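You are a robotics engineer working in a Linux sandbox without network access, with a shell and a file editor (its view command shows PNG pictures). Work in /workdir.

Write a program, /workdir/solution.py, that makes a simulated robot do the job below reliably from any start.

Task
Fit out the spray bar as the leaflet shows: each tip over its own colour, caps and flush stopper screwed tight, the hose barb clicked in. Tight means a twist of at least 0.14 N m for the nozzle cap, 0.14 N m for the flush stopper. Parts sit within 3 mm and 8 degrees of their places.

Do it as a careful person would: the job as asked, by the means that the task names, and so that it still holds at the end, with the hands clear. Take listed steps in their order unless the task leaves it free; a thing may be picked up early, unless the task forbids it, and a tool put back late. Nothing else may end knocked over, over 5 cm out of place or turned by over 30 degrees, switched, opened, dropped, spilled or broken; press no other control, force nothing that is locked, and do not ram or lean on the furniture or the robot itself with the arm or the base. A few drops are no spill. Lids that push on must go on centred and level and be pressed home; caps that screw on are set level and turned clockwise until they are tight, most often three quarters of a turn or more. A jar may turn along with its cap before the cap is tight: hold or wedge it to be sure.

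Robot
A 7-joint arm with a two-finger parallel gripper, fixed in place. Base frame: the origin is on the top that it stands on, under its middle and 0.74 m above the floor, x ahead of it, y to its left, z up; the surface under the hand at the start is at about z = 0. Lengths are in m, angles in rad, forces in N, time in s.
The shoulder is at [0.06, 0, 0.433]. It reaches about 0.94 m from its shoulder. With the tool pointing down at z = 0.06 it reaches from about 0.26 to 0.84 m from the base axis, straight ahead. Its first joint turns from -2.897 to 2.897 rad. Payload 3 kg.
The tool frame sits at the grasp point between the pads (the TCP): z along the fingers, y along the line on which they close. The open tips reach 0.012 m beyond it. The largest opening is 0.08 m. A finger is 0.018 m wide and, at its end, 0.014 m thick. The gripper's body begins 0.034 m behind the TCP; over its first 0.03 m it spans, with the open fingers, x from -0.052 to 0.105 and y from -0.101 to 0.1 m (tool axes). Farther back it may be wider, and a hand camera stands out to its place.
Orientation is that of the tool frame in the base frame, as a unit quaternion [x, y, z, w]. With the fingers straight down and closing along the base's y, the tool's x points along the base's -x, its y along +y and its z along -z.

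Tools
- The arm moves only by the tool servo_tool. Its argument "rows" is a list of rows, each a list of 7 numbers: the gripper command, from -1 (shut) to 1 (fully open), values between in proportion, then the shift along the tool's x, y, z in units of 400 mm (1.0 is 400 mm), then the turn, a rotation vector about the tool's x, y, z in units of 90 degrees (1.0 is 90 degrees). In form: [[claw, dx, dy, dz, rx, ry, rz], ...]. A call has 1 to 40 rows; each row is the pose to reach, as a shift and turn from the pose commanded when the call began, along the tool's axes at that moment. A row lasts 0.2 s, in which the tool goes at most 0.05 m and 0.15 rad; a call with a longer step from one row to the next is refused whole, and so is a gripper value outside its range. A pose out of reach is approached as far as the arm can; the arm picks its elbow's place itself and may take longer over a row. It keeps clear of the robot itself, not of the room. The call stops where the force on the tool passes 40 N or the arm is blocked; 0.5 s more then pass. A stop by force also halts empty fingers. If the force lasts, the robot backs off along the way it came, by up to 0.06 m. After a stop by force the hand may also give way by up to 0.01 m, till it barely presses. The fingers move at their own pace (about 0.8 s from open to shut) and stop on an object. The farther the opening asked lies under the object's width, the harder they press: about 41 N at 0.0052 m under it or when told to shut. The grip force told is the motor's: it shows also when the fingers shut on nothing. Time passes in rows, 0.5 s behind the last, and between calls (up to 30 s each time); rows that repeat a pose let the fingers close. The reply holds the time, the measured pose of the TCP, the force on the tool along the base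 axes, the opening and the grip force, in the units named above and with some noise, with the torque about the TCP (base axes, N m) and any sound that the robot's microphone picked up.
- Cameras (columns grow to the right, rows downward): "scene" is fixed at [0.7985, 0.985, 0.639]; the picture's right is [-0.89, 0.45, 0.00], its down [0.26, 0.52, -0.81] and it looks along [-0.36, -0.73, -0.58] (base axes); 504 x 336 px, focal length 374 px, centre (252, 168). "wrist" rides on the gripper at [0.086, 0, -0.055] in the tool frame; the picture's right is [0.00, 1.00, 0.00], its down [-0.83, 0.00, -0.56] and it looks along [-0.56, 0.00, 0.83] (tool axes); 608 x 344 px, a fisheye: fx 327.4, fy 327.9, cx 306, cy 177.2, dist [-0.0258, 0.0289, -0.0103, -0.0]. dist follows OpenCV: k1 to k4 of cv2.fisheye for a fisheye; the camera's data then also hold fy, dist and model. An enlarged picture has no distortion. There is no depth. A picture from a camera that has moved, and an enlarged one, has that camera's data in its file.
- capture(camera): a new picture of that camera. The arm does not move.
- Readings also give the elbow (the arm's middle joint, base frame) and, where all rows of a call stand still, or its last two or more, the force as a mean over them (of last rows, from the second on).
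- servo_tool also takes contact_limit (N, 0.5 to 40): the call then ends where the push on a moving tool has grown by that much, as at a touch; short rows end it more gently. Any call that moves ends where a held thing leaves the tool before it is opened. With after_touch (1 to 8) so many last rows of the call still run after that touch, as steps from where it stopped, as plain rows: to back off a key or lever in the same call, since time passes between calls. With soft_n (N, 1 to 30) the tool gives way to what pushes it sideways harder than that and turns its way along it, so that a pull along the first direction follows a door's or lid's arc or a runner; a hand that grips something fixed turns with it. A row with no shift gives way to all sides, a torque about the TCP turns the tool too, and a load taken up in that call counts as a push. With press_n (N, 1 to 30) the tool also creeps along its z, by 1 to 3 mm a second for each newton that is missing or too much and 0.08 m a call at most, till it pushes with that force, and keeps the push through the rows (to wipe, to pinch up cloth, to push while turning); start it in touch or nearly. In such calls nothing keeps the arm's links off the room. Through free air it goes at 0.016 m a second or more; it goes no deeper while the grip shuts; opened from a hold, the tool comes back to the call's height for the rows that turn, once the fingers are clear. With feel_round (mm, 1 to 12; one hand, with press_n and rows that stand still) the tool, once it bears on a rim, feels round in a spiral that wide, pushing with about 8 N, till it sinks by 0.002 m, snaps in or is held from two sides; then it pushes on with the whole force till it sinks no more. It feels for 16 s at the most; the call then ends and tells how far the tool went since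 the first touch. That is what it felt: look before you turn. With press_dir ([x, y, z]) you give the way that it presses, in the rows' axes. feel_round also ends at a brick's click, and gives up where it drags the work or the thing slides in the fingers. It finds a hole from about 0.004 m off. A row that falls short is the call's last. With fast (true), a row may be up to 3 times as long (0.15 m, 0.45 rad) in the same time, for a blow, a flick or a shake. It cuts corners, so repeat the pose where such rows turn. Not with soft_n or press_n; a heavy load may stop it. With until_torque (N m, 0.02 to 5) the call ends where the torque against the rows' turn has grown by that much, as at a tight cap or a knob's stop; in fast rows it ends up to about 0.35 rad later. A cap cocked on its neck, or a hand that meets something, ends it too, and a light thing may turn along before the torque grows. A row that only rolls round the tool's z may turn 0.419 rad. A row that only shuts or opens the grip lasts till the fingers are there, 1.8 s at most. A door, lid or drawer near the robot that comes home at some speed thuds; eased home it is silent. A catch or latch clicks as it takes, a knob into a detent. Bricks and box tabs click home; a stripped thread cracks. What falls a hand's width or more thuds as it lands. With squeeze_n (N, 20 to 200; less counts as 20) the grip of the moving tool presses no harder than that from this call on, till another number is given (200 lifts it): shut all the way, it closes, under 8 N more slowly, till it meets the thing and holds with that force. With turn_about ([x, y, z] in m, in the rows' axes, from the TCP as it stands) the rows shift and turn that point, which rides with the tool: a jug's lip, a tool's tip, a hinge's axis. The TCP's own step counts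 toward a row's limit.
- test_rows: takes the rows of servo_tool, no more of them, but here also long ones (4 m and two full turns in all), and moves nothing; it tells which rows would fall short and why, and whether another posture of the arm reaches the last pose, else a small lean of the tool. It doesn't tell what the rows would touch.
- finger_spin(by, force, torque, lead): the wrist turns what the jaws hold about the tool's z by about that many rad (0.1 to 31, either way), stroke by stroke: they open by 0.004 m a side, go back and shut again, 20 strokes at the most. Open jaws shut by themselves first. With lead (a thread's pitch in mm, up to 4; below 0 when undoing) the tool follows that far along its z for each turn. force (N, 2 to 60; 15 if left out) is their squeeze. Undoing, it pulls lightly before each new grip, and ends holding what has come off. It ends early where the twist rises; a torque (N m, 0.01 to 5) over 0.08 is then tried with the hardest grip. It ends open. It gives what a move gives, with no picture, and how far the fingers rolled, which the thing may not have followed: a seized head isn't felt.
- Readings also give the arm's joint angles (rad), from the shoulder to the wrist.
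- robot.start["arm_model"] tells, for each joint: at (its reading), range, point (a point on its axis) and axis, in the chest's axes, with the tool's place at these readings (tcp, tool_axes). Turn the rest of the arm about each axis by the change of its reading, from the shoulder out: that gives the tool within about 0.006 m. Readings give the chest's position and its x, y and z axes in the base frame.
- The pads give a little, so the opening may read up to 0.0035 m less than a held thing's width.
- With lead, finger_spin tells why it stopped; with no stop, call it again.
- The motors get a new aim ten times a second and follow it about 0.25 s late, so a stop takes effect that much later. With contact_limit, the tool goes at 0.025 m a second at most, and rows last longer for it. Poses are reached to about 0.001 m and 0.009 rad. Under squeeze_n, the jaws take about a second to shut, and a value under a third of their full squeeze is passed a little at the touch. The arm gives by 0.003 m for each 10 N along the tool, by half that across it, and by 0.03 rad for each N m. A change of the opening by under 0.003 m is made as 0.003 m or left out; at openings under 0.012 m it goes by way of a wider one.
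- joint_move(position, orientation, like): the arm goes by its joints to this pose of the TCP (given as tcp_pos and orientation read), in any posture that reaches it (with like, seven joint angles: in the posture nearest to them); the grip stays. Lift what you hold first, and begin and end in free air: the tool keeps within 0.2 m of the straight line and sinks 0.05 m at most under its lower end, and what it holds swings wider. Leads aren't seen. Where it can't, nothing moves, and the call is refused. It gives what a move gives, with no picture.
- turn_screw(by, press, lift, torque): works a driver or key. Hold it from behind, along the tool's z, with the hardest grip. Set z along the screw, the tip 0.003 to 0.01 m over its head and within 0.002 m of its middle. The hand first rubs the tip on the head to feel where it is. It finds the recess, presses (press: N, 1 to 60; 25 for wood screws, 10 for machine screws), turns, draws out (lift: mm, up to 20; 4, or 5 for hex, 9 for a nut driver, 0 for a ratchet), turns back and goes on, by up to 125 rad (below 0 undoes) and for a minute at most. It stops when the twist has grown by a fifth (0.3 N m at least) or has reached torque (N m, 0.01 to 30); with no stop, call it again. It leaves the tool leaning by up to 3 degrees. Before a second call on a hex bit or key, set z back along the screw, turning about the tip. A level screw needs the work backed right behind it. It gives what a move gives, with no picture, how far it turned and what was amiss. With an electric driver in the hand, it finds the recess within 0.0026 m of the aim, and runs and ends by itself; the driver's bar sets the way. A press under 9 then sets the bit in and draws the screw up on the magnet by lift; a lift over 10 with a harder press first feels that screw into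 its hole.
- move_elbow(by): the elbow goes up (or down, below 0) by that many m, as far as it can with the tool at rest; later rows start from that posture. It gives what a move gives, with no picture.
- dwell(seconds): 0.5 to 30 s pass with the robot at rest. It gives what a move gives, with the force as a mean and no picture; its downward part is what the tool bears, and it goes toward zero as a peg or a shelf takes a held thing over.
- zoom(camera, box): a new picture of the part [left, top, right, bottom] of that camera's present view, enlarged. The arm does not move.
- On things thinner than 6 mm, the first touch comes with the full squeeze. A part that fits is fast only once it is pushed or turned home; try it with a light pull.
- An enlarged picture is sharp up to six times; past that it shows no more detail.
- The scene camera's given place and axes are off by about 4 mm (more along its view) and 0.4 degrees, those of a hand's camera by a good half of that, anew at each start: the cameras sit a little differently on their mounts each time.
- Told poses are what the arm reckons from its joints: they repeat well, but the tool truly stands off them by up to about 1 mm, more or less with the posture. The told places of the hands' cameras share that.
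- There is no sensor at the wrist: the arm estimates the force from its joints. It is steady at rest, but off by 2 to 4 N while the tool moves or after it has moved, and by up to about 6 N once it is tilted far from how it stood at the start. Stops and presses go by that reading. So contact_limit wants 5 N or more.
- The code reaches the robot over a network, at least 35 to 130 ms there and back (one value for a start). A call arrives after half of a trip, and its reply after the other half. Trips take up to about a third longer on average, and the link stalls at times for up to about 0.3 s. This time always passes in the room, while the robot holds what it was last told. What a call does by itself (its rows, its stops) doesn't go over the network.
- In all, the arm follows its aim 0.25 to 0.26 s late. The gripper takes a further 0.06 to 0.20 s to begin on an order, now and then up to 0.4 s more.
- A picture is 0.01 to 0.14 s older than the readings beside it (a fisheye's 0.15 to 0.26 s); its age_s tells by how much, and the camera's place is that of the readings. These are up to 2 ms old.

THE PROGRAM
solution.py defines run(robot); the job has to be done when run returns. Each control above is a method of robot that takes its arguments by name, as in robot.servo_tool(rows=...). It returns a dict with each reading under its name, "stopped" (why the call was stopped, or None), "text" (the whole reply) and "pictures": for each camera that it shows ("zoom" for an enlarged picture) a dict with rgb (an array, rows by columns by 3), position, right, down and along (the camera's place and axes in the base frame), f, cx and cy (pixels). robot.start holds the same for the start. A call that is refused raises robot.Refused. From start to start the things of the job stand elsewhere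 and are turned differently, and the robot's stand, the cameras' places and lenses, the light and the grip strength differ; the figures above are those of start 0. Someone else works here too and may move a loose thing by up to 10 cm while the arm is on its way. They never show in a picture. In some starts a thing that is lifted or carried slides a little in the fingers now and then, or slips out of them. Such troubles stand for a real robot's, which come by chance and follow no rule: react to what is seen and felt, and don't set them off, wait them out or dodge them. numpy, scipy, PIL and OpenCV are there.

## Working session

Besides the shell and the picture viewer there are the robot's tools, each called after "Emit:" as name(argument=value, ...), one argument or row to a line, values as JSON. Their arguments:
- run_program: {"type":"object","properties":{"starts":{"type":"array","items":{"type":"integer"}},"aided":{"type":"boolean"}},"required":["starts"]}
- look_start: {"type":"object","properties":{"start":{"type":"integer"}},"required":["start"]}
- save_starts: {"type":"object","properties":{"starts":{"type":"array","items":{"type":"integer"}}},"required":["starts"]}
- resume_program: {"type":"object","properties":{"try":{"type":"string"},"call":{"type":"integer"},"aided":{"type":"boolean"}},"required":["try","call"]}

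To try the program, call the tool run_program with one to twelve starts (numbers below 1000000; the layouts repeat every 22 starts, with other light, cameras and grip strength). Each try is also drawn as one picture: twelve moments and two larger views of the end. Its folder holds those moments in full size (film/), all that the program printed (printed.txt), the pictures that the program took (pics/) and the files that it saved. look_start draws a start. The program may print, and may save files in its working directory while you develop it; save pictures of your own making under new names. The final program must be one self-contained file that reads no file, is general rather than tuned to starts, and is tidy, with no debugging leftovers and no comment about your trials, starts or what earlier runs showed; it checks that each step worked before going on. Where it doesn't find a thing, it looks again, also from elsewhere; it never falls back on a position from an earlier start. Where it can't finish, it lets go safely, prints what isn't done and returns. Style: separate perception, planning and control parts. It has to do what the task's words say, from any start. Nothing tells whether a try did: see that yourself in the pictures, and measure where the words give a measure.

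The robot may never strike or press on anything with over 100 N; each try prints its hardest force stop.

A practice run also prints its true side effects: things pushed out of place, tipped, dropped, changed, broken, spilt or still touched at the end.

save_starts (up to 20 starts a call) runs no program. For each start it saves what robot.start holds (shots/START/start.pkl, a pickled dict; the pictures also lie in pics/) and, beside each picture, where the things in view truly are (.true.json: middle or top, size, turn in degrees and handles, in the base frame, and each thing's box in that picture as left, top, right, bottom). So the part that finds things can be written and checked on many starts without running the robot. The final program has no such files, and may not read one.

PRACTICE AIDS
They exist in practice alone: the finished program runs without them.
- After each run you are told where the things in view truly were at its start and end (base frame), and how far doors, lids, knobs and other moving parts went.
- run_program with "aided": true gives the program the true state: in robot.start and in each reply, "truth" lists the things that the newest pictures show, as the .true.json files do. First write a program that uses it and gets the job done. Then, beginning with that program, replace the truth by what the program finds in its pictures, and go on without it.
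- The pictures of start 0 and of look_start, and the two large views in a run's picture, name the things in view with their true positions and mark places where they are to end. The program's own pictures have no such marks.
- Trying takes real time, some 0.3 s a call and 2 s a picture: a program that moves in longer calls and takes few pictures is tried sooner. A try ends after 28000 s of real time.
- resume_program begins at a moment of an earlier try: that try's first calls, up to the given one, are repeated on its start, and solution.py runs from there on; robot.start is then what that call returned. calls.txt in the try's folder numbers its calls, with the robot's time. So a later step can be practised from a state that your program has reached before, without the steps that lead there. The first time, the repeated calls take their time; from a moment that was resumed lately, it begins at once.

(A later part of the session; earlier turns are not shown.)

```bash
cd /workdir && cat src/f_plan.py
```

```text
FINGER_SKIN = skin(FINGER, 6 * MM)
HAND_SKIN = np.vstack([skin(piece, 17 * MM) for piece in HAND])
WRIST_BALLS = np.array([[0, 0, -130, 47], [0, -60, -135, 35], [0, 0, -170, 52], [0, 0, -210, 56], [0, 0, -250, 52]]) * MM
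FAR = 0.03


def hand_balls(gap, load=None):
    """The hand at that opening, and what it holds, as balls in the tool's frame: x, y, z and radius."""
    finger = FINGER_SKIN + [0, gap / 2, 0]
    parts = [(finger, 0), (finger * [1, -1, 1], 0), (HAND_SKIN, 3 * MM)]
    if load is not None:
        parts.append((load.pose.apply(load.kind.points[::4]), 0))
    return np.vstack([np.column_stack([points, np.full(len(points), radius)]) for points, radius in parts] + [WRIST_BALLS])


class Room:
    """What the hand and the arm have to keep clear of: the table at its level, and solids with their padding."""

    def __init__(self, level, solids, padded=()):
        self.level, self.lumps = level, []
        for (piece, pose), padding in [(s, 0.0) for s in (BERTH, *solids)] + [(s, 0.012) for s in padded]:
            points, normals = pose.apply(piece.points), piece.planes[:, :3] @ pose.R.T
            self.lumps.append((points.min(0) - padding, points.max(0) + padding,
                               normals, piece.planes[:, 3] - normals @ pose.p - padding))

    def distance(self, points, radii, berth=True):
        """The least gap between the solids and each row of balls, up to FAR."""
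        gaps = np.full(points.shape[:2], FAR)
        reach = radii + FAR
        low, high = (points - reach[:, None]).min(1), (points + reach[:, None]).max(1)
        for lump_low, lump_high, normals, offsets in self.lumps[0 if berth else 1:]:
            rows = np.flatnonzero(np.all((high > lump_low) & (low < lump_high), axis=1))
            row, ball = np.nonzero(points[rows, :, 2] - reach < lump_high[2])
            near = points[rows[row], ball]
            keep = np.all((near + reach[ball, None] > lump_low) & (near - reach[ball, None] < lump_high), axis=1)
            at = rows[row[keep]], ball[keep]
            gaps[at] = np.minimum(gaps[at], (near[keep] @ normals.T + offsets).max(1) - radii[at[1]])
        return gaps.min(1)

    def hand_gaps(self, p, R, balls):
        """For each tool pose: the gap to the solids and the gap to the table."""
        points = p[:, None] + balls[:, :3] @ R.transpose(0, 2, 1)
        return self.distance(points, balls[:, 3]), (points[..., 2] - balls[:, 3]).min(1) - self.level

    def arm_gaps(self, points, axes):
        """For each posture: the gap between the wrist or forearm and anything else."""
        wrist, elbow, side = points[:, 5], points[:, 3], axes[:, 5]
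        balls = np.stack([wrist + share * (elbow - wrist) + s * side
                          for share, half in ((0, 0.065), (0.2, 0.055), (0.45, 0.045)) for s in (-half, 0, half)], 1)
        radii = np.full(balls.shape[1], 0.06)
        return np.minimum(self.distance(balls, radii, berth=False), (balls[..., 2] - radii).min(1) - self.level)

    def in_sight(self, origin, targets):
        """The share of the targets that no solid hides from the origin."""
        points = origin + np.linspace(0.15, 0.985, 60)[:, None] * (np.atleast_2d(targets) - origin)[:, None]
        return float(np.mean(self.distance(points, np.zeros(60), berth=False) > 0))


@dataclass(eq=False)
class Way:
    """A way in from free air to a working pose, in straight stretches."""
    poses: list              # the first lies in free air, the last is the working pose
    gap: float               # the fingers' opening on the way
    cost: float
    note: object = None
    posture: np.ndarray = None

    def steps(self, length=8 * MM):
        counts = [int(np.ceil(a.gap_to(b)[0] / length)) for a, b in zip(self.poses, self.poses[1:])]
        return [Pose(a.p + k / n * (b.p - a.p), b.R) for a, b, n in zip(self.poses, self.poses[1:], counts)
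                for k in range(n)] + self.poses[-1:]


def crowding(gaps, wanted=8 * MM):
    return 3 * np.maximum(0, 1 - gaps / wanted) ** 2


def within_finger(x, z):
    """How far a point lies within the finger's outline, as seen along the line on which it closes."""
    return np.minimum(np.minimum(0.009 - np.abs(x), 0.012 - z), (0.0188 - np.abs(x) - z) / np.sqrt(2))


def pad_seat(hold, axis, up, height):
    """Where on the pads (x, z of the tool) a hold's middle should lie, and how firm that is (0 to 1).

    axis and up are the part's axis and the vertical in the tool's axes; height is the hold's above the floor.
    """
    middle, length = np.mean(hold.span) * MM, np.ptp(hold.span) * MM
    seats = np.stack(np.meshgrid(np.arange(-9, 9.1, 0.5), [0], np.arange(-3, 12.1, 0.5)), -1).reshape(-1, 3) * MM
    tips = FINGER.points[FINGER.points[:, 2] > -0.01] * [1, 0, 1]
    along, above = (tips[None] - seats[:, None]) @ axis + middle, (tips[None] - seats[:, None]) @ up + height
    allowed = (along.min(1) >= hold.lowest * MM) & (above.min(1) > 0.8 * MM)
    line = seats[:, None] + np.linspace(-0.5, 0.5, 7)[:, None] * length * axis
    inside = np.minimum(within_finger(line[..., 0], line[..., 2]), line[..., 2] + 0.005)
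    firmness = np.clip(inside / (3 * MM), 0, 1).mean(1) * allowed
    best = np.argmax(firmness - np.linalg.norm(seats - [0, 0, 0.006], axis=1))
    return seats[best], firmness[best]


def closing_lines(thing, hold):
    """The level directions along which the pads may close on a part, each with a cost."""
    axis = thing.pose.axis
    if hold.across:
        spin, leeway = hold.across
        offsets = np.arange(-leeway, leeway + 1, 8)
        lines = [(thing.pose.R @ flat(np.radians(spin + offset)), 0.6 * (offset / max(leeway, 1)) ** 2) for offset in offsets]
    elif abs(axis[2]) > 0.9:
        lines = [(flat(angle), 0.0) for angle in np.radians(np.arange(0, 180, 10))]
    else:
        lines = [(unit(np.cross(axis, UP)), 0.0)]
    return [(sign * flat(heading(line)), cost + 10 * line[2] ** 2) for line, cost in lines if abs(line[2]) < 0.35 for sign in (1, -1)]


def grasp_poses(thing):
    """Every tool pose that takes the part by one of its holds, with the width held and a cost."""
    standing = thing.standing
    pitches = (0, -12, -24, -36, -46, 12, 24) if standing else range(-48, 31, 6)
    lean = 4 if thing.kind is SEAL and not thing.perched else 20
    seats = {}
    for rank, hold in enumerate(thing.kind.holds):
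        middle = thing.pose.apply(UP * np.mean(hold.span) * MM)
        height = middle[2] - thing.floor + (8 * MM if thing.perched else 0.5 * MM if thing.kind is SEAL else 0)
        for (line, extra), pitch in itertools.product(closing_lines(thing, hold), pitches):
            R = tool_axes(heading(line) - np.pi / 2, np.radians(pitch))
            key = rank, *np.round(thing.pose.axis @ R, 1), pitch
            if key not in seats:
                seats[key] = pad_seat(hold, thing.pose.axis @ R, R[2], height)
            seat, firmness = seats[key]
            if firmness > 0.15:
                cost = extra + 2 * rank + 2.5 * (1 - firmness) + (abs(pitch) / lean if standing else (pitch / 50) ** 2)
                yield Pose(middle - R @ seat, R), hold.width * MM, cost


def pinch_poses(thing):
    """Tool poses that pinch the part anywhere between two opposite bulges, with the width held and a cost."""
    points = thing.pose.apply(thing.kind.skin)
    first = heading(thing.pose.R[:, 0] if thing.standing else thing.pose.axis)
    for yaw, pitch in itertools.product(first + np.radians(np.arange(0, 360, 10)), (0, -16, -32, -46, 14, 28)):
        R = tool_axes(yaw, np.radians(pitch))
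        tips = thing.floor - (FINGER.points @ R[2]).min()
        places = np.array([thing.middle * [1, 1, 0] + ahead * MM * flat(yaw) + (tips + above * MM) * UP
                           for ahead in np.arange(-22.5, 23, 2.5) for above in (1, 4, 7, 11)])
        x, y, z = np.moveaxis((points @ R)[None] - (places @ R)[:, None], -1, 0)
        depth = within_finger(x, z)
        reach, contact, firmness = [], [], []
        for side in (y, -y):
            reach.append(np.where(depth > -0.8 * MM, side, -np.inf).max(1))
            touching = (side > reach[-1][:, None] - 0.5 * MM) & (depth > 0) & (z > -0.005)
            firmness.append(np.where(touching, depth, 0).max(1))
            contact.append([np.sum(c * touching, 1) / np.maximum(touching.sum(1), 1) for c in (x, z)])
        firmness, width = np.minimum(*firmness), np.maximum(reach[0] + reach[1], MM)
        askew = np.linalg.norm(np.subtract(*contact), axis=0) / width
        costs = 8 * askew + 2.5 * np.maximum(0, 1 - firmness / (5 * MM)) + abs(pitch) / 40
        for k in np.flatnonzero((firmness > 1.8 * MM) & (askew < 0.35) & (width > 4.5 * MM)):
            yield Pose(places[k] + R[:, 1] * (reach[0][k] - reach[1][k]) / 2, R), round(width[k] / MM) * MM, costs[k]


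def restings(load):
    """Axes in which a held part can be let go so that it lies still, the hand leaning no more than it can; the best first."""
    kind, pitches = load.kind, np.radians(np.arange(-48, 33, 2))
    choices = np.array([tool_axes(0, pitch) for pitch in pitches]) @ load.pose.R
    spins = np.array([turn(spin * UP) for spin in np.radians(np.arange(0, 360, 180 if kind.winged else 4))])
    found = []
    for rest in kind.rests:
        misfits = np.arccos(np.clip(choices[:, 2] @ (spins @ kind.rest_axes(rest)[2]).T, -1, 1)).min(1)
        k = np.argmin(misfits + 0.05 * np.abs(pitches))
        found.append((max(misfits[k], 0.35), rest[0] == 180, abs(pitches[k]), k))
    return [choices[k] for misfit, *_, k in sorted(found) if misfit == min(found)[0]]


def lifting_poses(thing):
    """Tool poses that take the part in any way. One that lies upside down is best taken so that it can be laid on its side."""
    stuck = {}
    for pose, width, cost in itertools.chain(grasp_poses(thing), pinch_poses(thing)):
        key = pose.R.tobytes()
        if key not in stuck:
            stuck[key] = thing.pose.axis[2] < -0.8 and restings(in_hand(thing, pose))[0][2, 2] < -0.8
        yield pose, width, cost + 10 * stuck[key]


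class Planner:
    """Chooses viewpoints, grasps, placings and routes in a room."""

    def __init__(self, kinematics, room, posture, misses):
        self.kinematics, self.room, self.posture, self.misses = kinematics, room, posture, misses

    def sift(self, ways, load=None, least=1.2 * MM):
        """Yields those of the ways that the arm can go, roughly the cheapest first."""
        for gap in {way.gap for way in ways}:
            group, balls = [way for way in ways if way.gap == gap], hand_balls(gap)
            poses = list({way.poses[-1]: None for way in group})
            gaps, heights = self.room.hand_gaps(*stacked(poses), balls)
            costs = dict(itertools.compress(zip(poses, crowding(gaps)), (gaps > least) & (heights > 0)))
            for way in group:
                way.cost += costs.get(way.poses[-1], np.inf)
        ways, served = sorted((way for way in ways if way.cost < np.inf), key=lambda way: way.cost), set()
        while ways := [way for way in ways if way.poses[-1] not in served]:
            batch, ways = ways[:40], ways[40:]
            inner, reached = self.kinematics.inverse([way.poses[-1] for way in batch], free=lambda q: self._arm_gaps(q) > 0)
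            outer, entered = self.kinematics.inverse([way.poses[0] for way in batch], inner)
            gaps = np.minimum(self._arm_gaps(inner), self._arm_gaps(outer))
            costs = (np.maximum(self.kinematics.strain(inner), self.kinematics.strain(outer)) + crowding(gaps, 0.02)
                     + 0.12 * np.abs(outer - self.posture).max(1) + 0.5 * np.abs(outer - inner).max(1))
            for way, posture, cost in zip(batch, outer, costs):
                way.posture, way.cost = posture, way.cost + cost
            for way in sorted(itertools.compress(batch, reached & entered & (gaps > 0)), key=lambda way: way.cost):
                if way.poses[-1] not in served and self._free(way, load(way) if load else None, least):
                    served.add(way.poses[-1])
                    yield way
            served.update(way.poses[-1] for way in itertools.compress(batch, ~reached))

    def _arm_gaps(self, q):
        return self.room.arm_gaps(*self.kinematics.forward(q)[2:])

    def _free(self, way, load, least):
        p, R = stacked(way.steps())
        gaps = self.room.hand_gaps(p, R, hand_balls(way.gap))[0]
        if load is not None:
            points = p[:, None] + load.pose.apply(load.kind.points[::2]) @ R.transpose(0, 2, 1)
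            carried = self.room.distance(points, np.zeros(points.shape[1]))
            if carried.min() < min(carried[-1] - 0.5 * MM, least):
                return False
        return gaps.min() > least and gaps[0] > 6 * MM

    def viewpoints(self, eye, target, distance, tilt, gap, unlike=(), aside=0.0, rolls=(0,), leeway=25):
        """Poses that show the target about tilt degrees off the vertical, from other sides than the rays in unlike.

        The target comes aside degrees under the picture's middle; the camera is rolled by one of the rolls.
        """
        way = eye.told.R @ [0, np.sin(np.radians(aside)), np.cos(np.radians(aside))]
        slant = np.degrees(angle_between(way, UP))
        probes = target + np.vstack([ring(8 * MM, 0, 6), [0, 0, 0]]) + 3 * MM * UP
        ways = []
        for yaw, more, farther, roll in itertools.product(range(0, 360, 20), (0, -0.5, 0.5, 1, 1.6), (1, 0.8, 1.3), rolls):
            R = tool_axes(np.radians(yaw), np.radians(tilt + more * leeway - slant)) @ turn(np.radians(roll) * way)
            ray = R @ way
            camera = target - farther * distance * ray
            cost = abs(more) + 3 * abs(np.log(farther)) + sum(3 * max(0, 1 - angle_between(ray, other) / 0.8) for other in unlike)
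            ways.append(Way([Pose(camera - R @ eye.told.p, R)], gap, cost, camera))
        for way in ways:
            way.cost += np.inf if way.poses[0].p[2] < self.room.level + 0.06 else 0
        found = itertools.islice(self.sift(ways, least=0.015), 30)
        return sorted(found, key=lambda way: way.cost + 5 * (1 - self.room.in_sight(way.note, probes)))

    def grasps(self, thing, poses):
        """Ways to the poses, with the width held as their note: from above, along the fingers or low from the side."""
        ways = []
        for pose, width, cost in poses:
            cost += self._distrust(pose)
            side = unit(np.cross(pose.R[:, 1], UP))
            tracks = [([0.06 * UP], 0), ([0.06 * UP - 0.035 * pose.axis, -0.035 * pose.axis], 0.6)]
            tracks += [([0.06 * UP + s * side, 0.003 * UP + s * side, 0.002 * UP], 1.2) for s in (-0.035, 0.035)]
            for (play, narrow), (track, awkward) in itertools.product(((12 * MM, 0), (5 * MM, 0.8)), tracks):
                ways.append(Way([pose.shifted(shift) for shift in track] + [pose], width + play, cost + narrow + awkward, width))
        return self.sift(ways, lambda way: in_hand(thing, way.poses[-1]))

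    def _distrust(self, pose):
        """A cost for poses like those that have failed."""
        return sum(4 * (pose.R[:, 1] @ miss.R[:, 1]) ** 8 * max(0, 1 - angle_between(pose.axis, miss.axis) / 0.6)
                   for miss in self.misses if np.linalg.norm(pose.p - miss.p) < 0.015)

    def placings(self, load, width, seat, step=15, drop=7 * MM):
        """Ways that set the held part down in the seat's pose, turned about the vertical as suits the arm.

        Where the fingers can't go all the way down, the way ends a little higher and the part is to drop.
        """
        middle = seat.apply(load.kind.centre)
        goals = [seat.turned(spin * UP, middle) for spin in np.radians(np.arange(0, 360, step))]
        poses = [goal @ load.pose.inverse() for goal in goals]
        (p, R), rises = stacked(poses), np.arange(0, drop + 0.1 * MM, 0.5 * MM)
        clear = np.array([np.minimum(*self.room.hand_gaps(p + rise * UP, R, hand_balls(width))) > 0.6 * MM for rise in rises])
        ways = [Way([pose.shifted((rise + 0.045) * UP), pose.shifted(rise * UP)], width + 8 * MM,
                    100 * rise + angle_between(pose.axis, -UP) ** 2, goal)
                for pose, goal, rise, possible in zip(poses, goals, rises[clear.argmax(0)], clear.any(0)) if possible]
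        return self.sift(ways, least=0.3 * MM)

    def transfers(self, thing, seat):
        """Yields the grasps from which a part can be brought to its seat, roughly the cheapest first."""
        grasps, placings = itertools.islice(self.grasps(thing, grasp_poses(thing)), 64), {}
        while batch := list(itertools.islice(grasps, 8)):
            for grasp in batch:
                load = in_hand(thing, grasp.poses[-1])
                key = grasp.note, *np.round(load.pose.axis, 1)
                if key not in placings:
                    placings[key] = next(self.placings(load, grasp.note, seat), None)
                grasp.cost += placings[key].cost if placings[key] else np.inf
            yield from sorted((grasp for grasp in batch if grasp.cost < np.inf), key=lambda grasp: grasp.cost)

    def stagings(self, load, width, places, seat):
        """Yields ways to lay the held part down at one of the places: first those from which it can go on to the seat."""
        spare = []
        for place, R in itertools.product(places, restings(load)):
            for way in itertools.islice(self.placings(load, width, load.kind.resting(place, R), 45, 14 * MM), 4):
                if len(spare) < 24 and not next(self.transfers(Thing(load.kind, way.note), seat), None):
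                    spare.append(way)
                elif len(spare) < 24:
                    yield way
        yield from spare

    def drags(self, thing):
        """Ways to press the shut fingertips on a part and draw it into the open, but over no plate's edge."""
        points, ways = thing.pose.apply(thing.kind.skin), []
        top = points[points[:, 2] > points[:, 2].max() - 1.5 * MM]
        spot = np.append(top[:, :2].mean(0), top[:, 2].max())
        pulls, costs = [length * flat(angle) for length in (0.03, 0.055) for angle in np.radians(np.arange(0, 360, 15))], []
        for pull in pulls:
            track = np.linspace(0, 1, 12)[:, None, None] * pull
            gaps = self.room.distance(points + (track + 2 * MM * UP), np.zeros(len(points)))
            borne = self.room.distance([*spot[:2], thing.floor - 3 * MM] + 1.3 * track, np.zeros(1)) < 0
            steady = gaps.min() > min(gaps[0] - 0.5 * MM, MM) and borne.all() == borne.any()
            costs.append(crowding(gaps[-1], FAR) if steady else np.inf)
        for k, yaw, pitch, ahead in itertools.product(np.argsort(costs)[:5], range(0, 360, 15), (0, -15, 15, -30, -45), (0, 4, 8)):
            R = tool_axes(np.radians(yaw), np.radians(pitch))
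            tips = FINGER.points * [1, 0, 1] @ R.T
            touch = Pose(spot + ahead * MM * unit(pulls[k]) - tips[tips[:, 2] < tips[:, 2].min() + 0.1 * MM].mean(0), R)
            track = pulls[k] + 0.05 * UP, pulls[k] + 3 * MM * UP, 3 * MM * UP
            ways.append(Way([*map(touch.shifted, track), touch], 0, costs[k] + abs(pitch) / 8 + ahead / 6 + self._distrust(touch)))
        return self.sift(ways)

    def pats(self, seal):
        """Ways to bring the fingertips down on a seal, either side of the strainer's stem."""
        top = seal.pose.p + (2 * SEAL.centre[2] + FINGER.points[:, 2].max() + 1.5 * MM) * UP
        poses = [Pose(top, tool_axes(yaw)) for yaw in np.radians(np.arange(0, 360, 22.5))]
        return self.sift([Way([pose.shifted(0.03 * UP), pose], 11 * MM, self._distrust(pose)) for pose in poses], least=0)

    def route(self, goal, gap, load=None):
        """Postures that lead to the goal posture along straight, free lines of the joints; None if there are none."""
        balls, ends = hand_balls(gap, load), np.array([self.posture, goal])
        end_gaps, end_heights = self._posture_gaps(ends, balls)

        def free(postures):
            away = np.abs(postures[:, None] - ends).max(2)
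            gaps, heights = self._posture_gaps(postures, balls)
            return ((gaps >= np.minimum(0.012, (end_gaps - 1.5 * MM + 0.03 * away).min(1)))
                    & (heights >= np.minimum(0.04, (end_heights - 2 * MM + 0.03 * away).min(1))))

        nodes, known = ends, {}
        for more in (lambda: ends[:0], lambda: self._stopovers(ends), lambda: self._detours(ends)):
            more = more()
            nodes = np.vstack([nodes, more[free(more)] if len(more) else more])
            if chain := self._search(nodes, free, known):
                return [leg for a, b in zip(chain, chain[1:]) for leg in self._legs(nodes[a], nodes[b])]
        return None

    def _search(self, nodes, free, known):
        """The shortest chain of free lines from the first node to the second. Lines are tested only as needed."""
        lengths = np.abs(nodes[:, None] - nodes).max(2) + 0.8
        while len(known) < 150:
            for (a, b), passable in known.items():
                lengths[a, b] = lengths[a, b] if passable else np.inf
            before = dijkstra(lengths, indices=0, return_predecessors=True)[1]
            if before[1] < 0:
                break
            chain = [1]
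            while chain[0]:
                chain.insert(0, before[chain[0]])
            for a, b in zip(chain, chain[1:]):
                if (a, b) not in known:
                    known[a, b] = free(np.linspace(nodes[a], nodes[b], int((lengths[a, b] - 0.8) / 0.03) + 4)).all()
                if not known[a, b]:
                    break
            else:
                return chain
        return None

    def _detours(self, ends):
        """Postures strewn about the ends and between them."""
        chance = np.random.default_rng(0)
        shares = np.clip(chance.uniform(-0.5, 1.5, (120, 1)), 0, 1)
        postures = ends[0] + shares * (ends[1] - ends[0]) + chance.normal([0, -0.2, 0, -0.2, 0, 0, 0], 0.3, (120, 7))
        return np.clip(postures, self.kinematics.low + 0.1, self.kinematics.high - 0.1)

    def _stopovers(self, ends):
        """Postures over either end, and upright ones between and beside them."""
        p, R = self.kinematics.forward(ends)[:2]
        lifted = [(Pose(p[k] + rise * UP, R[k]), ends[k]) for k in (0, 1) for rise in (0.05, 0.12, 0.24)]
        for share, height in itertools.product((0, 0.33, 0.67, 1), (0.2, 0.38)):
            seed = ends[0] + share * (ends[1] - ends[0])
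            place, axes = (x[0] for x in self.kinematics.forward(seed)[:2])
            for reach in (np.clip(np.hypot(*place[:2]), 0.36, 0.7), 0.42):
                lifted.append((Pose(reach * flat(heading(place)) + height * UP, tool_axes(heading(np.cross(axes[:, 1], UP)))), seed))
        q, ok = self.kinematics.inverse([pose for pose, _ in lifted], np.array([seed for _, seed in lifted]))
        return q[ok]

    def _posture_gaps(self, q, balls):
        p, R, points, axes = self.kinematics.forward(q)
        gaps, heights = self.room.hand_gaps(p, R, balls)
        return np.minimum(gaps, self.room.arm_gaps(points, axes)), heights

    def _legs(self, a, b):
        """Cuts a line of the joints into legs on which the tool goes fairly straight."""
        p = self.kinematics.forward(np.linspace(a, b, 20))[0]
        if np.linalg.norm(p - np.linspace(p[0], p[-1], len(p)), axis=1).max() < 0.14 and p[:, 2].min() > min(p[[0, -1], 2]) - 0.03:
            return [b]
        return self._legs(a, (a + b) / 2) + self._legs((a + b) / 2, b)


def room_of(site, without=None):
    """The room as far as it is known. Before the bar is found, anything may stand about up to 0.29 m high."""
    if site.bar is None:
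        return Room(0.29, STAND)
    things = [thing for thing in site.loose + site.fitted if thing is not without]
    padded = [(piece, site.bar.pose) for piece in BEYOND] + ([(LEAFLET, site.leaflet)] if site.leaflet else [])
    return Room(site.bar.level, site.furniture + [solid for thing in things for solid in thing.solids], padded)


def free_places(site, views, near):
    """Places on bare table, within easy reach and well clear of everything, the handiest first."""
    grid = level_grid(site.bar.pose.p, 0.5, 0.005)
    bare, seen = from_above(views, grid, lambda view: view.evidence("table"))
    room = ndimage.distance_transform_edt(seen & (bare > 0.5)) * 0.005
    places, room = grid[::4, ::4].reshape(-1, 3), room[::4, ::4].ravel()
    x, y, _ = site.bar.pose.local(places).T
    apart = np.min([np.linalg.norm(places - thing.middle, axis=1) for thing in site.loose] + [np.full(len(places), 0.13)], axis=0)
    costs = (np.linalg.norm(places - near, axis=1) + 3 * np.maximum(0, np.abs(np.hypot(*places[:, :2].T) - 0.52) - 0.1)
             + 8 * np.maximum(0, 0.14 - np.hypot(np.maximum(0, np.abs(x) - 0.2), y)) + 3 * (0.13 - apart)
             + 8 * np.maximum(0, 0.06 - room) + 2 * np.maximum(0, -y - 0.05))
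    return places[[k for k in np.argsort(costs) if room[k] > 0.03 and apart[k] > 0.05]]
```

```bash
cd /workdir && cat src/d_find.py
```

```text
@dataclass(eq=False)
class Bar:
    pose: Pose
    paints: dict             # each nozzle's knob colour

    def mouth(self, port, depth=0.0):
        """The point on a port's axis, so many mm under its rim."""
        return self.pose.apply(np.array([port.along, 0, port.top - depth]) * MM)

    @property
    def solids(self):
        return [(piece, self.pose) for piece in BAR]

    @property
    def level(self):
        return self.pose.p[2]


def from_above(views, points, image_of, hiding=()):
    """The mean of what the views show at the points, and whether any of them shows it."""
    total, count = 0.0, 0.0
    for view in views:
        seen = (~view.cover(view.fingers + list(hiding), 3)).astype(np.float32)
        pixels = view.project(points)
        total, count = total + sample(image_of(view) * seen, pixels), count + sample(seen, pixels)
    return (total / np.maximum(count, 0.5)).astype(np.float32), count > 0.5


def level_grid(middle, half, cell):
    ticks = np.arange(-round(half / cell), round(half / cell) + 1) * cell
    return middle + np.stack([*np.meshgrid(ticks, ticks), np.zeros((len(ticks),) * 2)], -1)


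def find_bar(views):
    """Finds the long dark body with three coloured knobs on one side, to about a centimetre."""
    cell, paints = 4 * MM, [paint for paint in HUES if paint in TIPS]
    grid, local = level_grid(np.array([0, 0, 0.04]), 1.1, cell), level_grid(np.zeros(3), 0.24, cell)
    dark, _ = from_above(views, grid, lambda v: v.evidence("dark"))
    colour, _ = from_above(views, grid, lambda v: np.max([v.evidence(paint) for paint in paints], axis=0))
    best = (0.0, None)
    for angle in np.radians(np.arange(0, 360, 2)):
        x, y, _ = np.moveaxis(local @ turn(angle * UP), -1, 0)
        body = (np.abs(x) < 0.2) & (np.abs(y) < 0.012)
        beside = (np.abs(x) < 0.235) & (np.abs(np.abs(y) - 0.03) < 0.01) | (np.abs(np.abs(x) - 0.225) < 0.012) & (np.abs(y) < 0.02)
        knobs = np.any([np.hypot(x - p.along * MM, y - KNOB[1]) < 0.007 for p in NOZZLES], axis=0)
        score = (cv2.filter2D(dark, -1, body / body.sum() - beside / beside.sum())
                 + cv2.filter2D(colour, -1, 0.5 * knobs / knobs.sum()))
        _, top, _, (u, v) = cv2.minMaxLoc(score)
        if top > best[0]:
            best = (top, Pose(grid[v, u] * [1, 1, 0], turn(angle * UP)))
    return Bar(best[1], {}) if best[0] > 0.75 else None


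def read_knob(views, bar, port):
    patch = level_grid(bar.pose.apply(KNOB + [port.along * MM, 0, 0.008]), 0.008, MM)
    shares = {paint: from_above(views, patch, lambda v: v.evidence(paint))[0].mean() for paint in TIPS}
    paint = max(shares, key=shares.get)
    return paint if shares[paint] > 0.25 else None


@dataclass(eq=False)
class Sighting:
    """A port's bore as seen from one posture of the arm: its middle in the camera's axes."""
    port: Port
    view: View
    posture: np.ndarray
    place: np.ndarray


def find_bore(view, bar, port, reach):
    """The middle of an empty port's black disc (camera's axes), if that shows within reach of where it should be."""
    middle, circle = bar.mouth(port, CHAMFER), ring(port.bore * MM, 0, 72)
    grid = level_grid(middle, reach + 10 * MM, 0.25 * MM)
    radius = np.linalg.norm(level_grid(np.zeros(3), 9 * MM, 0.25 * MM), axis=-1) / MM - port.bore
    disc, rim = radius < 0, (radius > 0.3) & (radius < 2.5)
    light = np.minimum(sample(view.tone[..., 2], view.project(grid)), -0.9)
    _, contrast, _, (u, v) = cv2.minMaxLoc(cv2.filter2D(light, -1, rim / rim.sum() - disc / disc.sum()))
    middle, scale = grid[v, u], view.scale(middle)
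    for span in (1.2 * MM, 0.6 * MM, 0.4 * MM):
        pixels = view.project(middle + circle)
        along = unit(np.roll(pixels, -1, 0) - np.roll(pixels, 1, 0))
        normals = along[:, ::-1] * [1, -1]
        normals *= np.sign(np.sum(normals * (pixels - pixels.mean(0))))
        offsets, clear = find_edges(view, "bore", pixels, normals, span * scale)
        J = np.column_stack([normals, np.sum(normals * (pixels - pixels.mean(0)), axis=1)]) * clear[:, None]
        move = least_squares(lambda m: J @ m - offsets * clear, np.zeros(3), loss="cauchy", f_scale=0.1 * MM * scale).x
        distance = np.linalg.norm(middle - view.camera.p) / (1 + move[2])
        middle = view.camera.p + distance * view.rays(view.project(middle) + move[:2])
    agreed = np.mean((clear > 0.5) & (np.abs(J @ move - offsets * clear) < 0.25 * MM * scale))
    return view.camera.local(middle) if contrast > 0.2 and agreed > 0.5 else None


def find_pads(view):
    """The pads' edges that a view shows clearly: a point on each (tool's frame), and the plane through it and the camera (its axes)."""
    marks = []
    for side, edge in itertools.product((1, -1), PAD_EDGES):
        points = (np.linspace(*edge, 12) + [0, view.gap / 2, 0]) * [1, side, 1]
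        pixels = view.project(view.tool.apply(points))
        normal = side * unit(pixels[-1] - pixels[0])[::-1] * [1, -1]
        scale = view.scale(view.tool.apply(points[5]))
        offsets, clear = find_edges(view, "black", pixels, np.tile(normal, (12, 1)), 1.5 * MM * scale)
        if view.holds(pixels, 12).all() and clear.mean() > 0.9 and offsets.std() < 0.15 * MM * scale:
            rays = view.rays(pixels[[0, -1]] + np.median(offsets) * normal) @ view.camera.R
            marks.append((points.mean(0), unit(np.cross(*rays))))
    return marks


def calibrate(eye, kinematics, bar, sightings, marks):
    """Finds the camera's true seat on the hand, the errors of the joints' readings and the bar's place, all together.

    Returns these, and how far each sighting disagrees with them.
    """
    def unpack(x):
        return eye.told @ Pose(x[:3], turn(x[3:6])), x[6:13], Bar(Pose(bar.pose.p * [1, 1, 0] + x[13:16], turn(x[16] * UP) @ bar.pose.R), bar.paints)

    def misfit(x):
        mount, offsets, trial = unpack(x)
        errors = [x / spread, [mount.local(point) @ plane / (0.1 * MM) for point, plane in marks]]
        for s, error in zip(sightings, kinematics.errors([s.posture for s in sightings], offsets)):
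            place = (error @ s.view.tool @ mount).local(trial.mouth(s.port, CHAMFER))
            errors.append((place[:2] / place[2] - s.place[:2] / s.place[2]) * place[2] / (0.15 * MM))
        return np.concatenate(errors)

    spread = np.concatenate([[2.5 * MM, 2.5 * MM, 4 * MM], [0.004] * 3, [0.001] * 4, [0.002] * 3, [0.05, 0.05, 0.3 * MM, 0.2]])
    solution = least_squares(misfit, np.zeros(len(spread)), x_scale=spread, loss="soft_l1", f_scale=2.5)
    return *unpack(solution.x), np.linalg.norm(solution.fun[len(spread) + len(marks):].reshape(-1, 2), axis=1) * 0.15 * MM


def find_leaflet(views, bar):
    """The leaflet stands on the table and faces the bar. Finds the pose that covers its paper best."""
    def probes(border):
        across, up = np.meshgrid(np.linspace(-1, 1, 9), np.linspace(0, 1, 5))
        half, side = LEAFLET_WIDTH / 2, np.array([1.0, 0, 0])
        lower = np.linspace(-half + border, half - border, 16)[:, None] * side
        flank = np.linspace(0.1, 0.9, 8)[:, None] * LEAFLET_SLOPE
        inner = [lower + border * unit(LEAFLET_SLOPE)] + [flank + s * (half - border) * side for s in (-1, 1)]
        outer = [lower + [0, border, 0]] + [flank + s * (half + border) * side for s in (-1, 1)]
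        return np.vstack(inner + outer), np.repeat([1.0, -1.0], 32)

    def best_of(places, angles, border):
        points, signs = probes(border)
        scores = np.zeros((len(angles), len(places)))
        for view in views:
            vote = (view.evidence("paper") - view.evidence("table")) * ~view.cover(view.fingers)
            vote = cv2.GaussianBlur(vote, (0, 0), 0.3 * border * view.scale(bar.pose.p))
            for score, angle in zip(scores, angles):
                score += sample(vote, view.project(places[:, None] + points @ turn(angle * UP).T)) @ signs
        a, p = np.unravel_index(np.argmax(scores), scores.shape)
        return scores[a, p], places[p], angles[a]

    places = level_grid(bar.pose.p, 0.45, 0.02).reshape(-1, 3)
    facing = [(places[(bar.pose.p - places) @ flat(angle + np.pi / 2) > 0.05], [angle]) for angle in np.radians(np.arange(0, 360, 8))]
    score, place, angle = max((best_of(*choice, 0.025) for choice in facing), key=lambda found: found[0])
    for step in (6 * MM, 2 * MM):
        score, place, angle = best_of(level_grid(place, 4 * step, step).reshape(-1, 3), angle + 3 * step * np.arange(-4, 5), 3 * MM + step)
    return Pose(place, turn(angle * UP)) if score > 20 else None


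def find_rack(views, bar, rack):
    """The pose in which the rack's plate covers a grey patch on the table best, or None.

    If the pictures bear out its drawn place beside the bar, that is the more exact.
    """
    size, pose = np.array(rack.size) * MM / 2, Pose(bar.pose.p + PLATE * UP, bar.pose.R)
    for reach, cell, border in ((0.5, 3 * MM, 9 * MM), (0.11, 0.5 * MM, 2 * MM)):
        grid = pose.apply(level_grid(np.zeros(3), reach, cell))
        vote, _ = from_above(views, grid, lambda view: 1 - 2 * soft((view.tone[..., 1] + 0.13) / 0.13), STAND + bar.solids)
        beyond = (np.abs(level_grid(np.zeros(3), size.max() + border, cell)[..., :2]) - size).max(-1)
        weights = np.where(np.abs(beyond) < border, -np.clip(2 * beyond / cell, -1, 1), 0)
        _, score, _, (u, v) = cv2.minMaxLoc(cv2.filter2D(vote, -1, weights / np.abs(weights).sum(), borderType=cv2.BORDER_CONSTANT))
        if score < 0.2:
            return None
        pose = Pose(grid[v, u], pose.R)
    seen, drawn = pose.shifted(-PLATE * UP), Pose(bar.pose.apply(np.append(rack.place, 0) * MM), pose.R)
    return drawn if seen.gap_to(drawn)[0] < 4 * MM else seen


def fit_firmly(views, thing, firm, loose, **options):
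    """Fits with the firm spread, unless the loose one explains the pictures clearly better."""
    first = fit(views, thing, firm, **options)
    second = fit(views, thing, loose, **options) if first.match < 0.9 else first
    return second if second.match > first.match + 0.08 else first


def crossing(views, points):
    """Where the views' lines of sight through the points meet, and by how much they miss each other."""
    origins = np.array([view.camera.p for view in views])
    across = np.array([np.eye(3) - np.outer(ray, ray) for ray in unit(np.array(points) - origins)])
    point = np.linalg.solve(across.sum(0) + 1e-3 * np.eye(3), np.einsum("nij,nj->i", across, origins) + 1e-3 * points[0])
    return point, np.linalg.norm(np.einsum("nij,nj->ni", across, point - origins), axis=1).max()


def looming(solids):
    """The solids without the racks, which are so low that parts lie on them and show in front of them."""
    return [(piece, pose) for piece, pose in solids if not any(piece in rack.pieces for rack in RACKS)]


def identify(views, kind, place, others, reach):
    """The likeliest way in which a part of the kind lies within reach of the place."""
    hidden = [view.cover(looming(others), 0.8 * MM * view.scale(place)) for view in views]
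    found = []
    for rest in kind.rests:
        guesses = [search(view, kind, resting_poses(kind, rest, place), reach, mask) for view, mask in zip(views, hidden)]
        guess = max(guesses, key=lambda thing: thing.match)
        if guess.match > 0.3:
            middle, miss = crossing(views, [thing.middle for thing in guesses])
            if miss < 2.5 * MM and min(thing.match for thing in guesses) > 0.3:
                guess = Thing(kind, guess.pose.shifted(middle - guess.middle), guess.match)
            thing = fit_firmly(views, guess, (4 * MM, 4 * MM, 4 * MM, 0.005, 0.005, 0.2), (4 * MM, 4 * MM, 4 * MM, 0.08, 0.08, 0.2), others=others)
            usual = 1.0 if rest == kind.rests[0] else 0.92
            found.append(Thing(kind, thing.pose, np.sqrt(thing.match * guess.match) * usual * marks_agree(views, thing)))
    return max(found, key=lambda thing: thing.match, default=None)


def marks_agree(views, thing):
    """A cap's outline is the same either way up; its closed end shows a small dark hole in a plain face."""
    if thing.kind is not CAP or abs(thing.pose.axis[2]) < 0.8:
        return 1.0
    height = 20 * MM if thing.pose.axis[2] > 0 else 0
    hole, face, rim = (np.mean([np.median(sample(view.tone[..., 2], view.project(thing.pose.apply(ring(radius * MM, height)))))
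                                for view in views]) for radius in (5, 9.5, 13.4))
    closed = face - hole > 0.15 and abs(face - rim) < 0.15
    return 1.0 if closed == (height > 0) else 0.7


def spot(view, kind, level, others):
    """All parts of the kind that a view shows clear of the known solids."""
    hidden = view.cover(looming(others) + view.fingers, 1.5 * MM * view.scale(view.on_level(view.frame / 2, level)) + 1)
    mask = (view.evidence(kind.paint) > 0.5) & ~hidden
    count, labels, stats, middles = cv2.connectedComponentsWithStats(mask.astype(np.uint8))
    things = []
    for label in sorted(range(1, count), key=lambda label: -stats[label, cv2.CC_STAT_AREA]):
        place = view.on_level(middles[label], level + min(kind.centre[2], 0.01)) * [1, 1, 0] + level * UP
        share = stats[label, cv2.CC_STAT_AREA] / (kind.size * view.scale(place)) ** 2
        red, yellow, _ = np.median(view.tone[labels == label], axis=0) if 0.25 < share < 6 else (np.nan,) * 3
        if not 0.25 < share < 6 or (kind.paint in ("brass", "yellow") and (red - 0.1 * yellow > 0.07) != (kind.paint == "brass")):
            continue
        thing = identify([view], kind, place, others, 0.8 * kind.size + 6 * MM)
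        if thing and thing.match > 0.4 and all(np.linalg.norm(thing.middle - t.middle) > kind.size for t in things):
            things.append(thing)
    return things


def visible_share(view, thing, others):
    """How much of a thing's outline the view can show."""
    return len(outline(view, thing, others)[0]) * 0.7 * MM / (4.5 * thing.kind.size)


def is_gone(view, thing, others):
    """Whether the view has a clear sight of a thing's place, and shows none of its paint there."""
    if view.camera.local(thing.middle)[2] < 0.05 or not view.holds(view.project(thing.pose.apply(thing.kind.points))).all():
        return False
    painted = view.cover([(piece, pose) for piece, pose in thing.solids if piece.paint])
    shown = painted & ~view.cover(looming(others) + view.fingers, 2)
    return shown.sum() > 0.5 * painted.sum() and view.evidence(thing.kind.paint)[shown].mean() < 0.1


def paint_agrees(view, thing, others):
    """How well the pixels in a thing's paint agree with those where it should show among the others, within 2 mm."""
    cell = 0.3 * MM * view.scale(thing.middle)
    pixels = view.project(thing.middle) + cell * np.stack(np.meshgrid(*[np.arange(-80, 81)] * 2), -1)
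    rays, solids = view.rays(pixels[7:-7, 7:-7]).reshape(-1, 3), thing.solids + list(others) + view.fingers
    entries = np.array([piece.entry(pose.local(view.camera.p), rays @ pose.R) for piece, pose in solids])
    painted = np.array([piece.paint == thing.kind.paint for piece, _ in solids])
    expected = (painted[entries.argmin(0)] & np.isfinite(entries.min(0))).reshape(147, 147).astype(np.float32)
    seen = (sample(view.evidence(thing.kind.paint), pixels) > 0.5).astype(np.float32)
    both = cv2.matchTemplate(seen, expected, cv2.TM_CCORR).max()
    return both / max(expected.sum() + seen.sum() - both, 1)


def fit_in_hand(view, load):
    """Where a held part truly sits in the fingers, given where it was thought to; it may have slid or swung."""
    axes, thing = view.tool.R, Thing(load.kind, view.tool @ load.pose)
    if load.kind is SEAL:
        tight, loose = (0.15 * MM, 0.3 * MM, 1.5 * MM, 0.04, 0.008, 0.03), (0.3 * MM, 0.4 * MM, 2.5 * MM, 0.25, 0.1, 0.05)
    else:
        tight, loose = (0.4 * MM, 0.3 * MM, 0.3 * MM, 0.02, 0.008, 0.03), (1.5 * MM, 0.4 * MM, 1.5 * MM, 0.03, 0.1, 0.05)
    best = firm = fit([view], thing, tight, axes, reach=2.5 * MM)
    for tries, (swing, x, z) in enumerate(itertools.product((0, -0.2, 0.2, -0.45, 0.45), (0, -4 * MM, 4 * MM), (0, -4 * MM, 4 * MM))):
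        if best.match > (0.72 if tries else 0.9):
            break
        start = thing.pose.turned(swing * axes[:, 1], view.tool.apply([0, 0, 0.006])).shifted(axes @ [x, 0, z])
        other = fit([view], Thing(load.kind, start), loose, axes, reach=2.5 * MM)
        if other.match > max(best.match + 0.08, min(0.75, firm.match + 0.25)):
            best = other
    return in_hand(best, view.tool) if best.match > 0.5 else load


def in_hand(thing, tool):
    return Thing(thing.kind, tool.inverse() @ thing.pose, thing.match)


def squared(load):
    """A part that lies nearly square to the pads is set quite square by them."""
    axis = load.pose.axis
    if abs(axis[1]) > 0.15:
        return load
    return Thing(load.kind, load.pose.turned(np.cross(axis, unit(axis * [1, 0, 1])), np.array([0, 0, 0.006])))


def seal_state(view, seal, site, port):
    """Whether the blue of the strainer shows the seal "flat" or "askew" on it, or "missing"; None if it is unclear."""
    strainer, = site.on(port)
    body = [(piece, pose) for piece, pose in site.bar.solids if np.linalg.norm(pose.apply(piece.points.mean(0)) - seal.middle) < 0.06]
    hanging = [seal.pose.turned(0.5 * flat(angle), seal.middle).shifted(3.9 * MM * UP) for angle in np.radians(np.arange(0, 360, 45))]
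    scores = {"flat": paint_agrees(view, strainer, body + seal.solids),
              "askew": max(paint_agrees(view, strainer, body + Thing(SEAL, pose).solids) for pose in hanging) - 0.05,
              "missing": paint_agrees(view, strainer, body) + 0.03}
    state = max(scores, key=scores.get)
    return state if scores[state] > 0.4 else None


def sits_right(view, thing, site):
    """The part as the view shows it, if it sits level where it should; else None."""
    spread, seen = (0.4 * MM, 0.4 * MM, 2 * MM, 0.03, 0.03, 0.15), Thing(thing.kind, thing.pose, 0.0)
    for spin in np.radians((0, 20, -20, 40, -40, 60, -60, 80, -80) if thing.kind.winged else (0,)):
        if seen.match < 0.8:
            other = fit([view], Thing(thing.kind, thing.pose.turned(spin * UP)), spread, others=site.fixtures, reach=2.5 * MM)
            seen = max(seen, other, key=lambda found: found.match)
    off = seen.pose.p - thing.pose.p
    if seen.match > 0.55 and np.hypot(*off[:2]) < 2 * MM and abs(off[2]) < 2 * MM and angle_between(seen.pose.axis, UP) < 0.1:
        return Thing(thing.kind, Pose(thing.pose.p, turn(heading(seen.pose.R[:, 0]) * UP)), seen.match)
    return None


REACH = 1.02


class Site:
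    """What is known of the workplace so far."""

    def __init__(self):
        self.bar, self.leaflet, self.racks = None, None, {}
        self.loose, self.fitted = [], []
        self.misses = []         # the tool's poses in grasps that failed

    @property
    def furniture(self):
        return STAND + self.bar.solids + [(piece, pose) for rack, pose in self.racks.items() for piece in rack.pieces]

    @property
    def fixtures(self):
        """The solids that stay where they are, and may hide a loose part."""
        leaflet = [(LEAFLET, self.leaflet)] if self.leaflet else []
        return self.furniture + leaflet + [solid for thing in self.fitted for solid in thing.solids]

    def on(self, port):
        """The parts that are fitted on a port."""
        return [thing for thing in self.fitted if np.linalg.norm((thing.middle - self.bar.mouth(port))[:2]) < 0.01]

    def floors(self, thing):
        """The heights at which a part may rest where it is: the table's, and a rack's within its reach."""
        near = any(np.all(np.abs(pose.local(thing.middle)[:2]) < np.array(rack.size) * MM / 2 + thing.kind.size) for rack, pose in self.racks.items())
        return self.bar.level + np.array([0] + [PLATE] * near + [SHOULDER] * (near and thing.kind is SEAL))

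    def around(self, thing):
        """The solids near a thing, without its own."""
        near = [other for other in self.loose if other is not thing and np.linalg.norm(other.middle - thing.middle) < 0.1]
        return self.fixtures + [solid for other in near for solid in other.solids]

    @contextlib.contextmanager
    def also(self, thing):
        """Counts a part in for a while that may or may not sit on its port."""
        self.fitted.append(thing)
        try:
            yield
        finally:
            self.fitted.remove(thing)

    def seat(self, kind, port, home=False):
        return Pose(self.bar.mouth(port, port.top - kind.heights[1 + home]), np.eye(3))

    def note(self, thing):
        """Adds a part, in place of those that were seen there before."""
        same = [other for other in self.loose if np.linalg.norm((other.middle - thing.middle)[:2]) < max(other.kind.size, thing.kind.size)]
        if all(other.kind is thing.kind or other.match < thing.match for other in same):
            self.loose = [other for other in self.loose if other not in same] + [thing]

    def take_in(self, view):
        """Notes the parts that a view shows, and forgets those that it shows to be gone."""
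        self.loose = [thing for thing in self.loose if not is_gone(view, thing, self.around(thing))]
        for kind in KINDS:
            for thing in spot(view, kind, self.bar.level + (0.01 if kind is SEAL else 0.002), self.fixtures):
                if thing.match > (0.7 if kind is SEAL else 0.55) and np.hypot(*thing.middle[:2]) < REACH:
                    self.note(thing)

    def forget(self, thing):
        self.loose = [other for other in self.loose if other is not thing]
```

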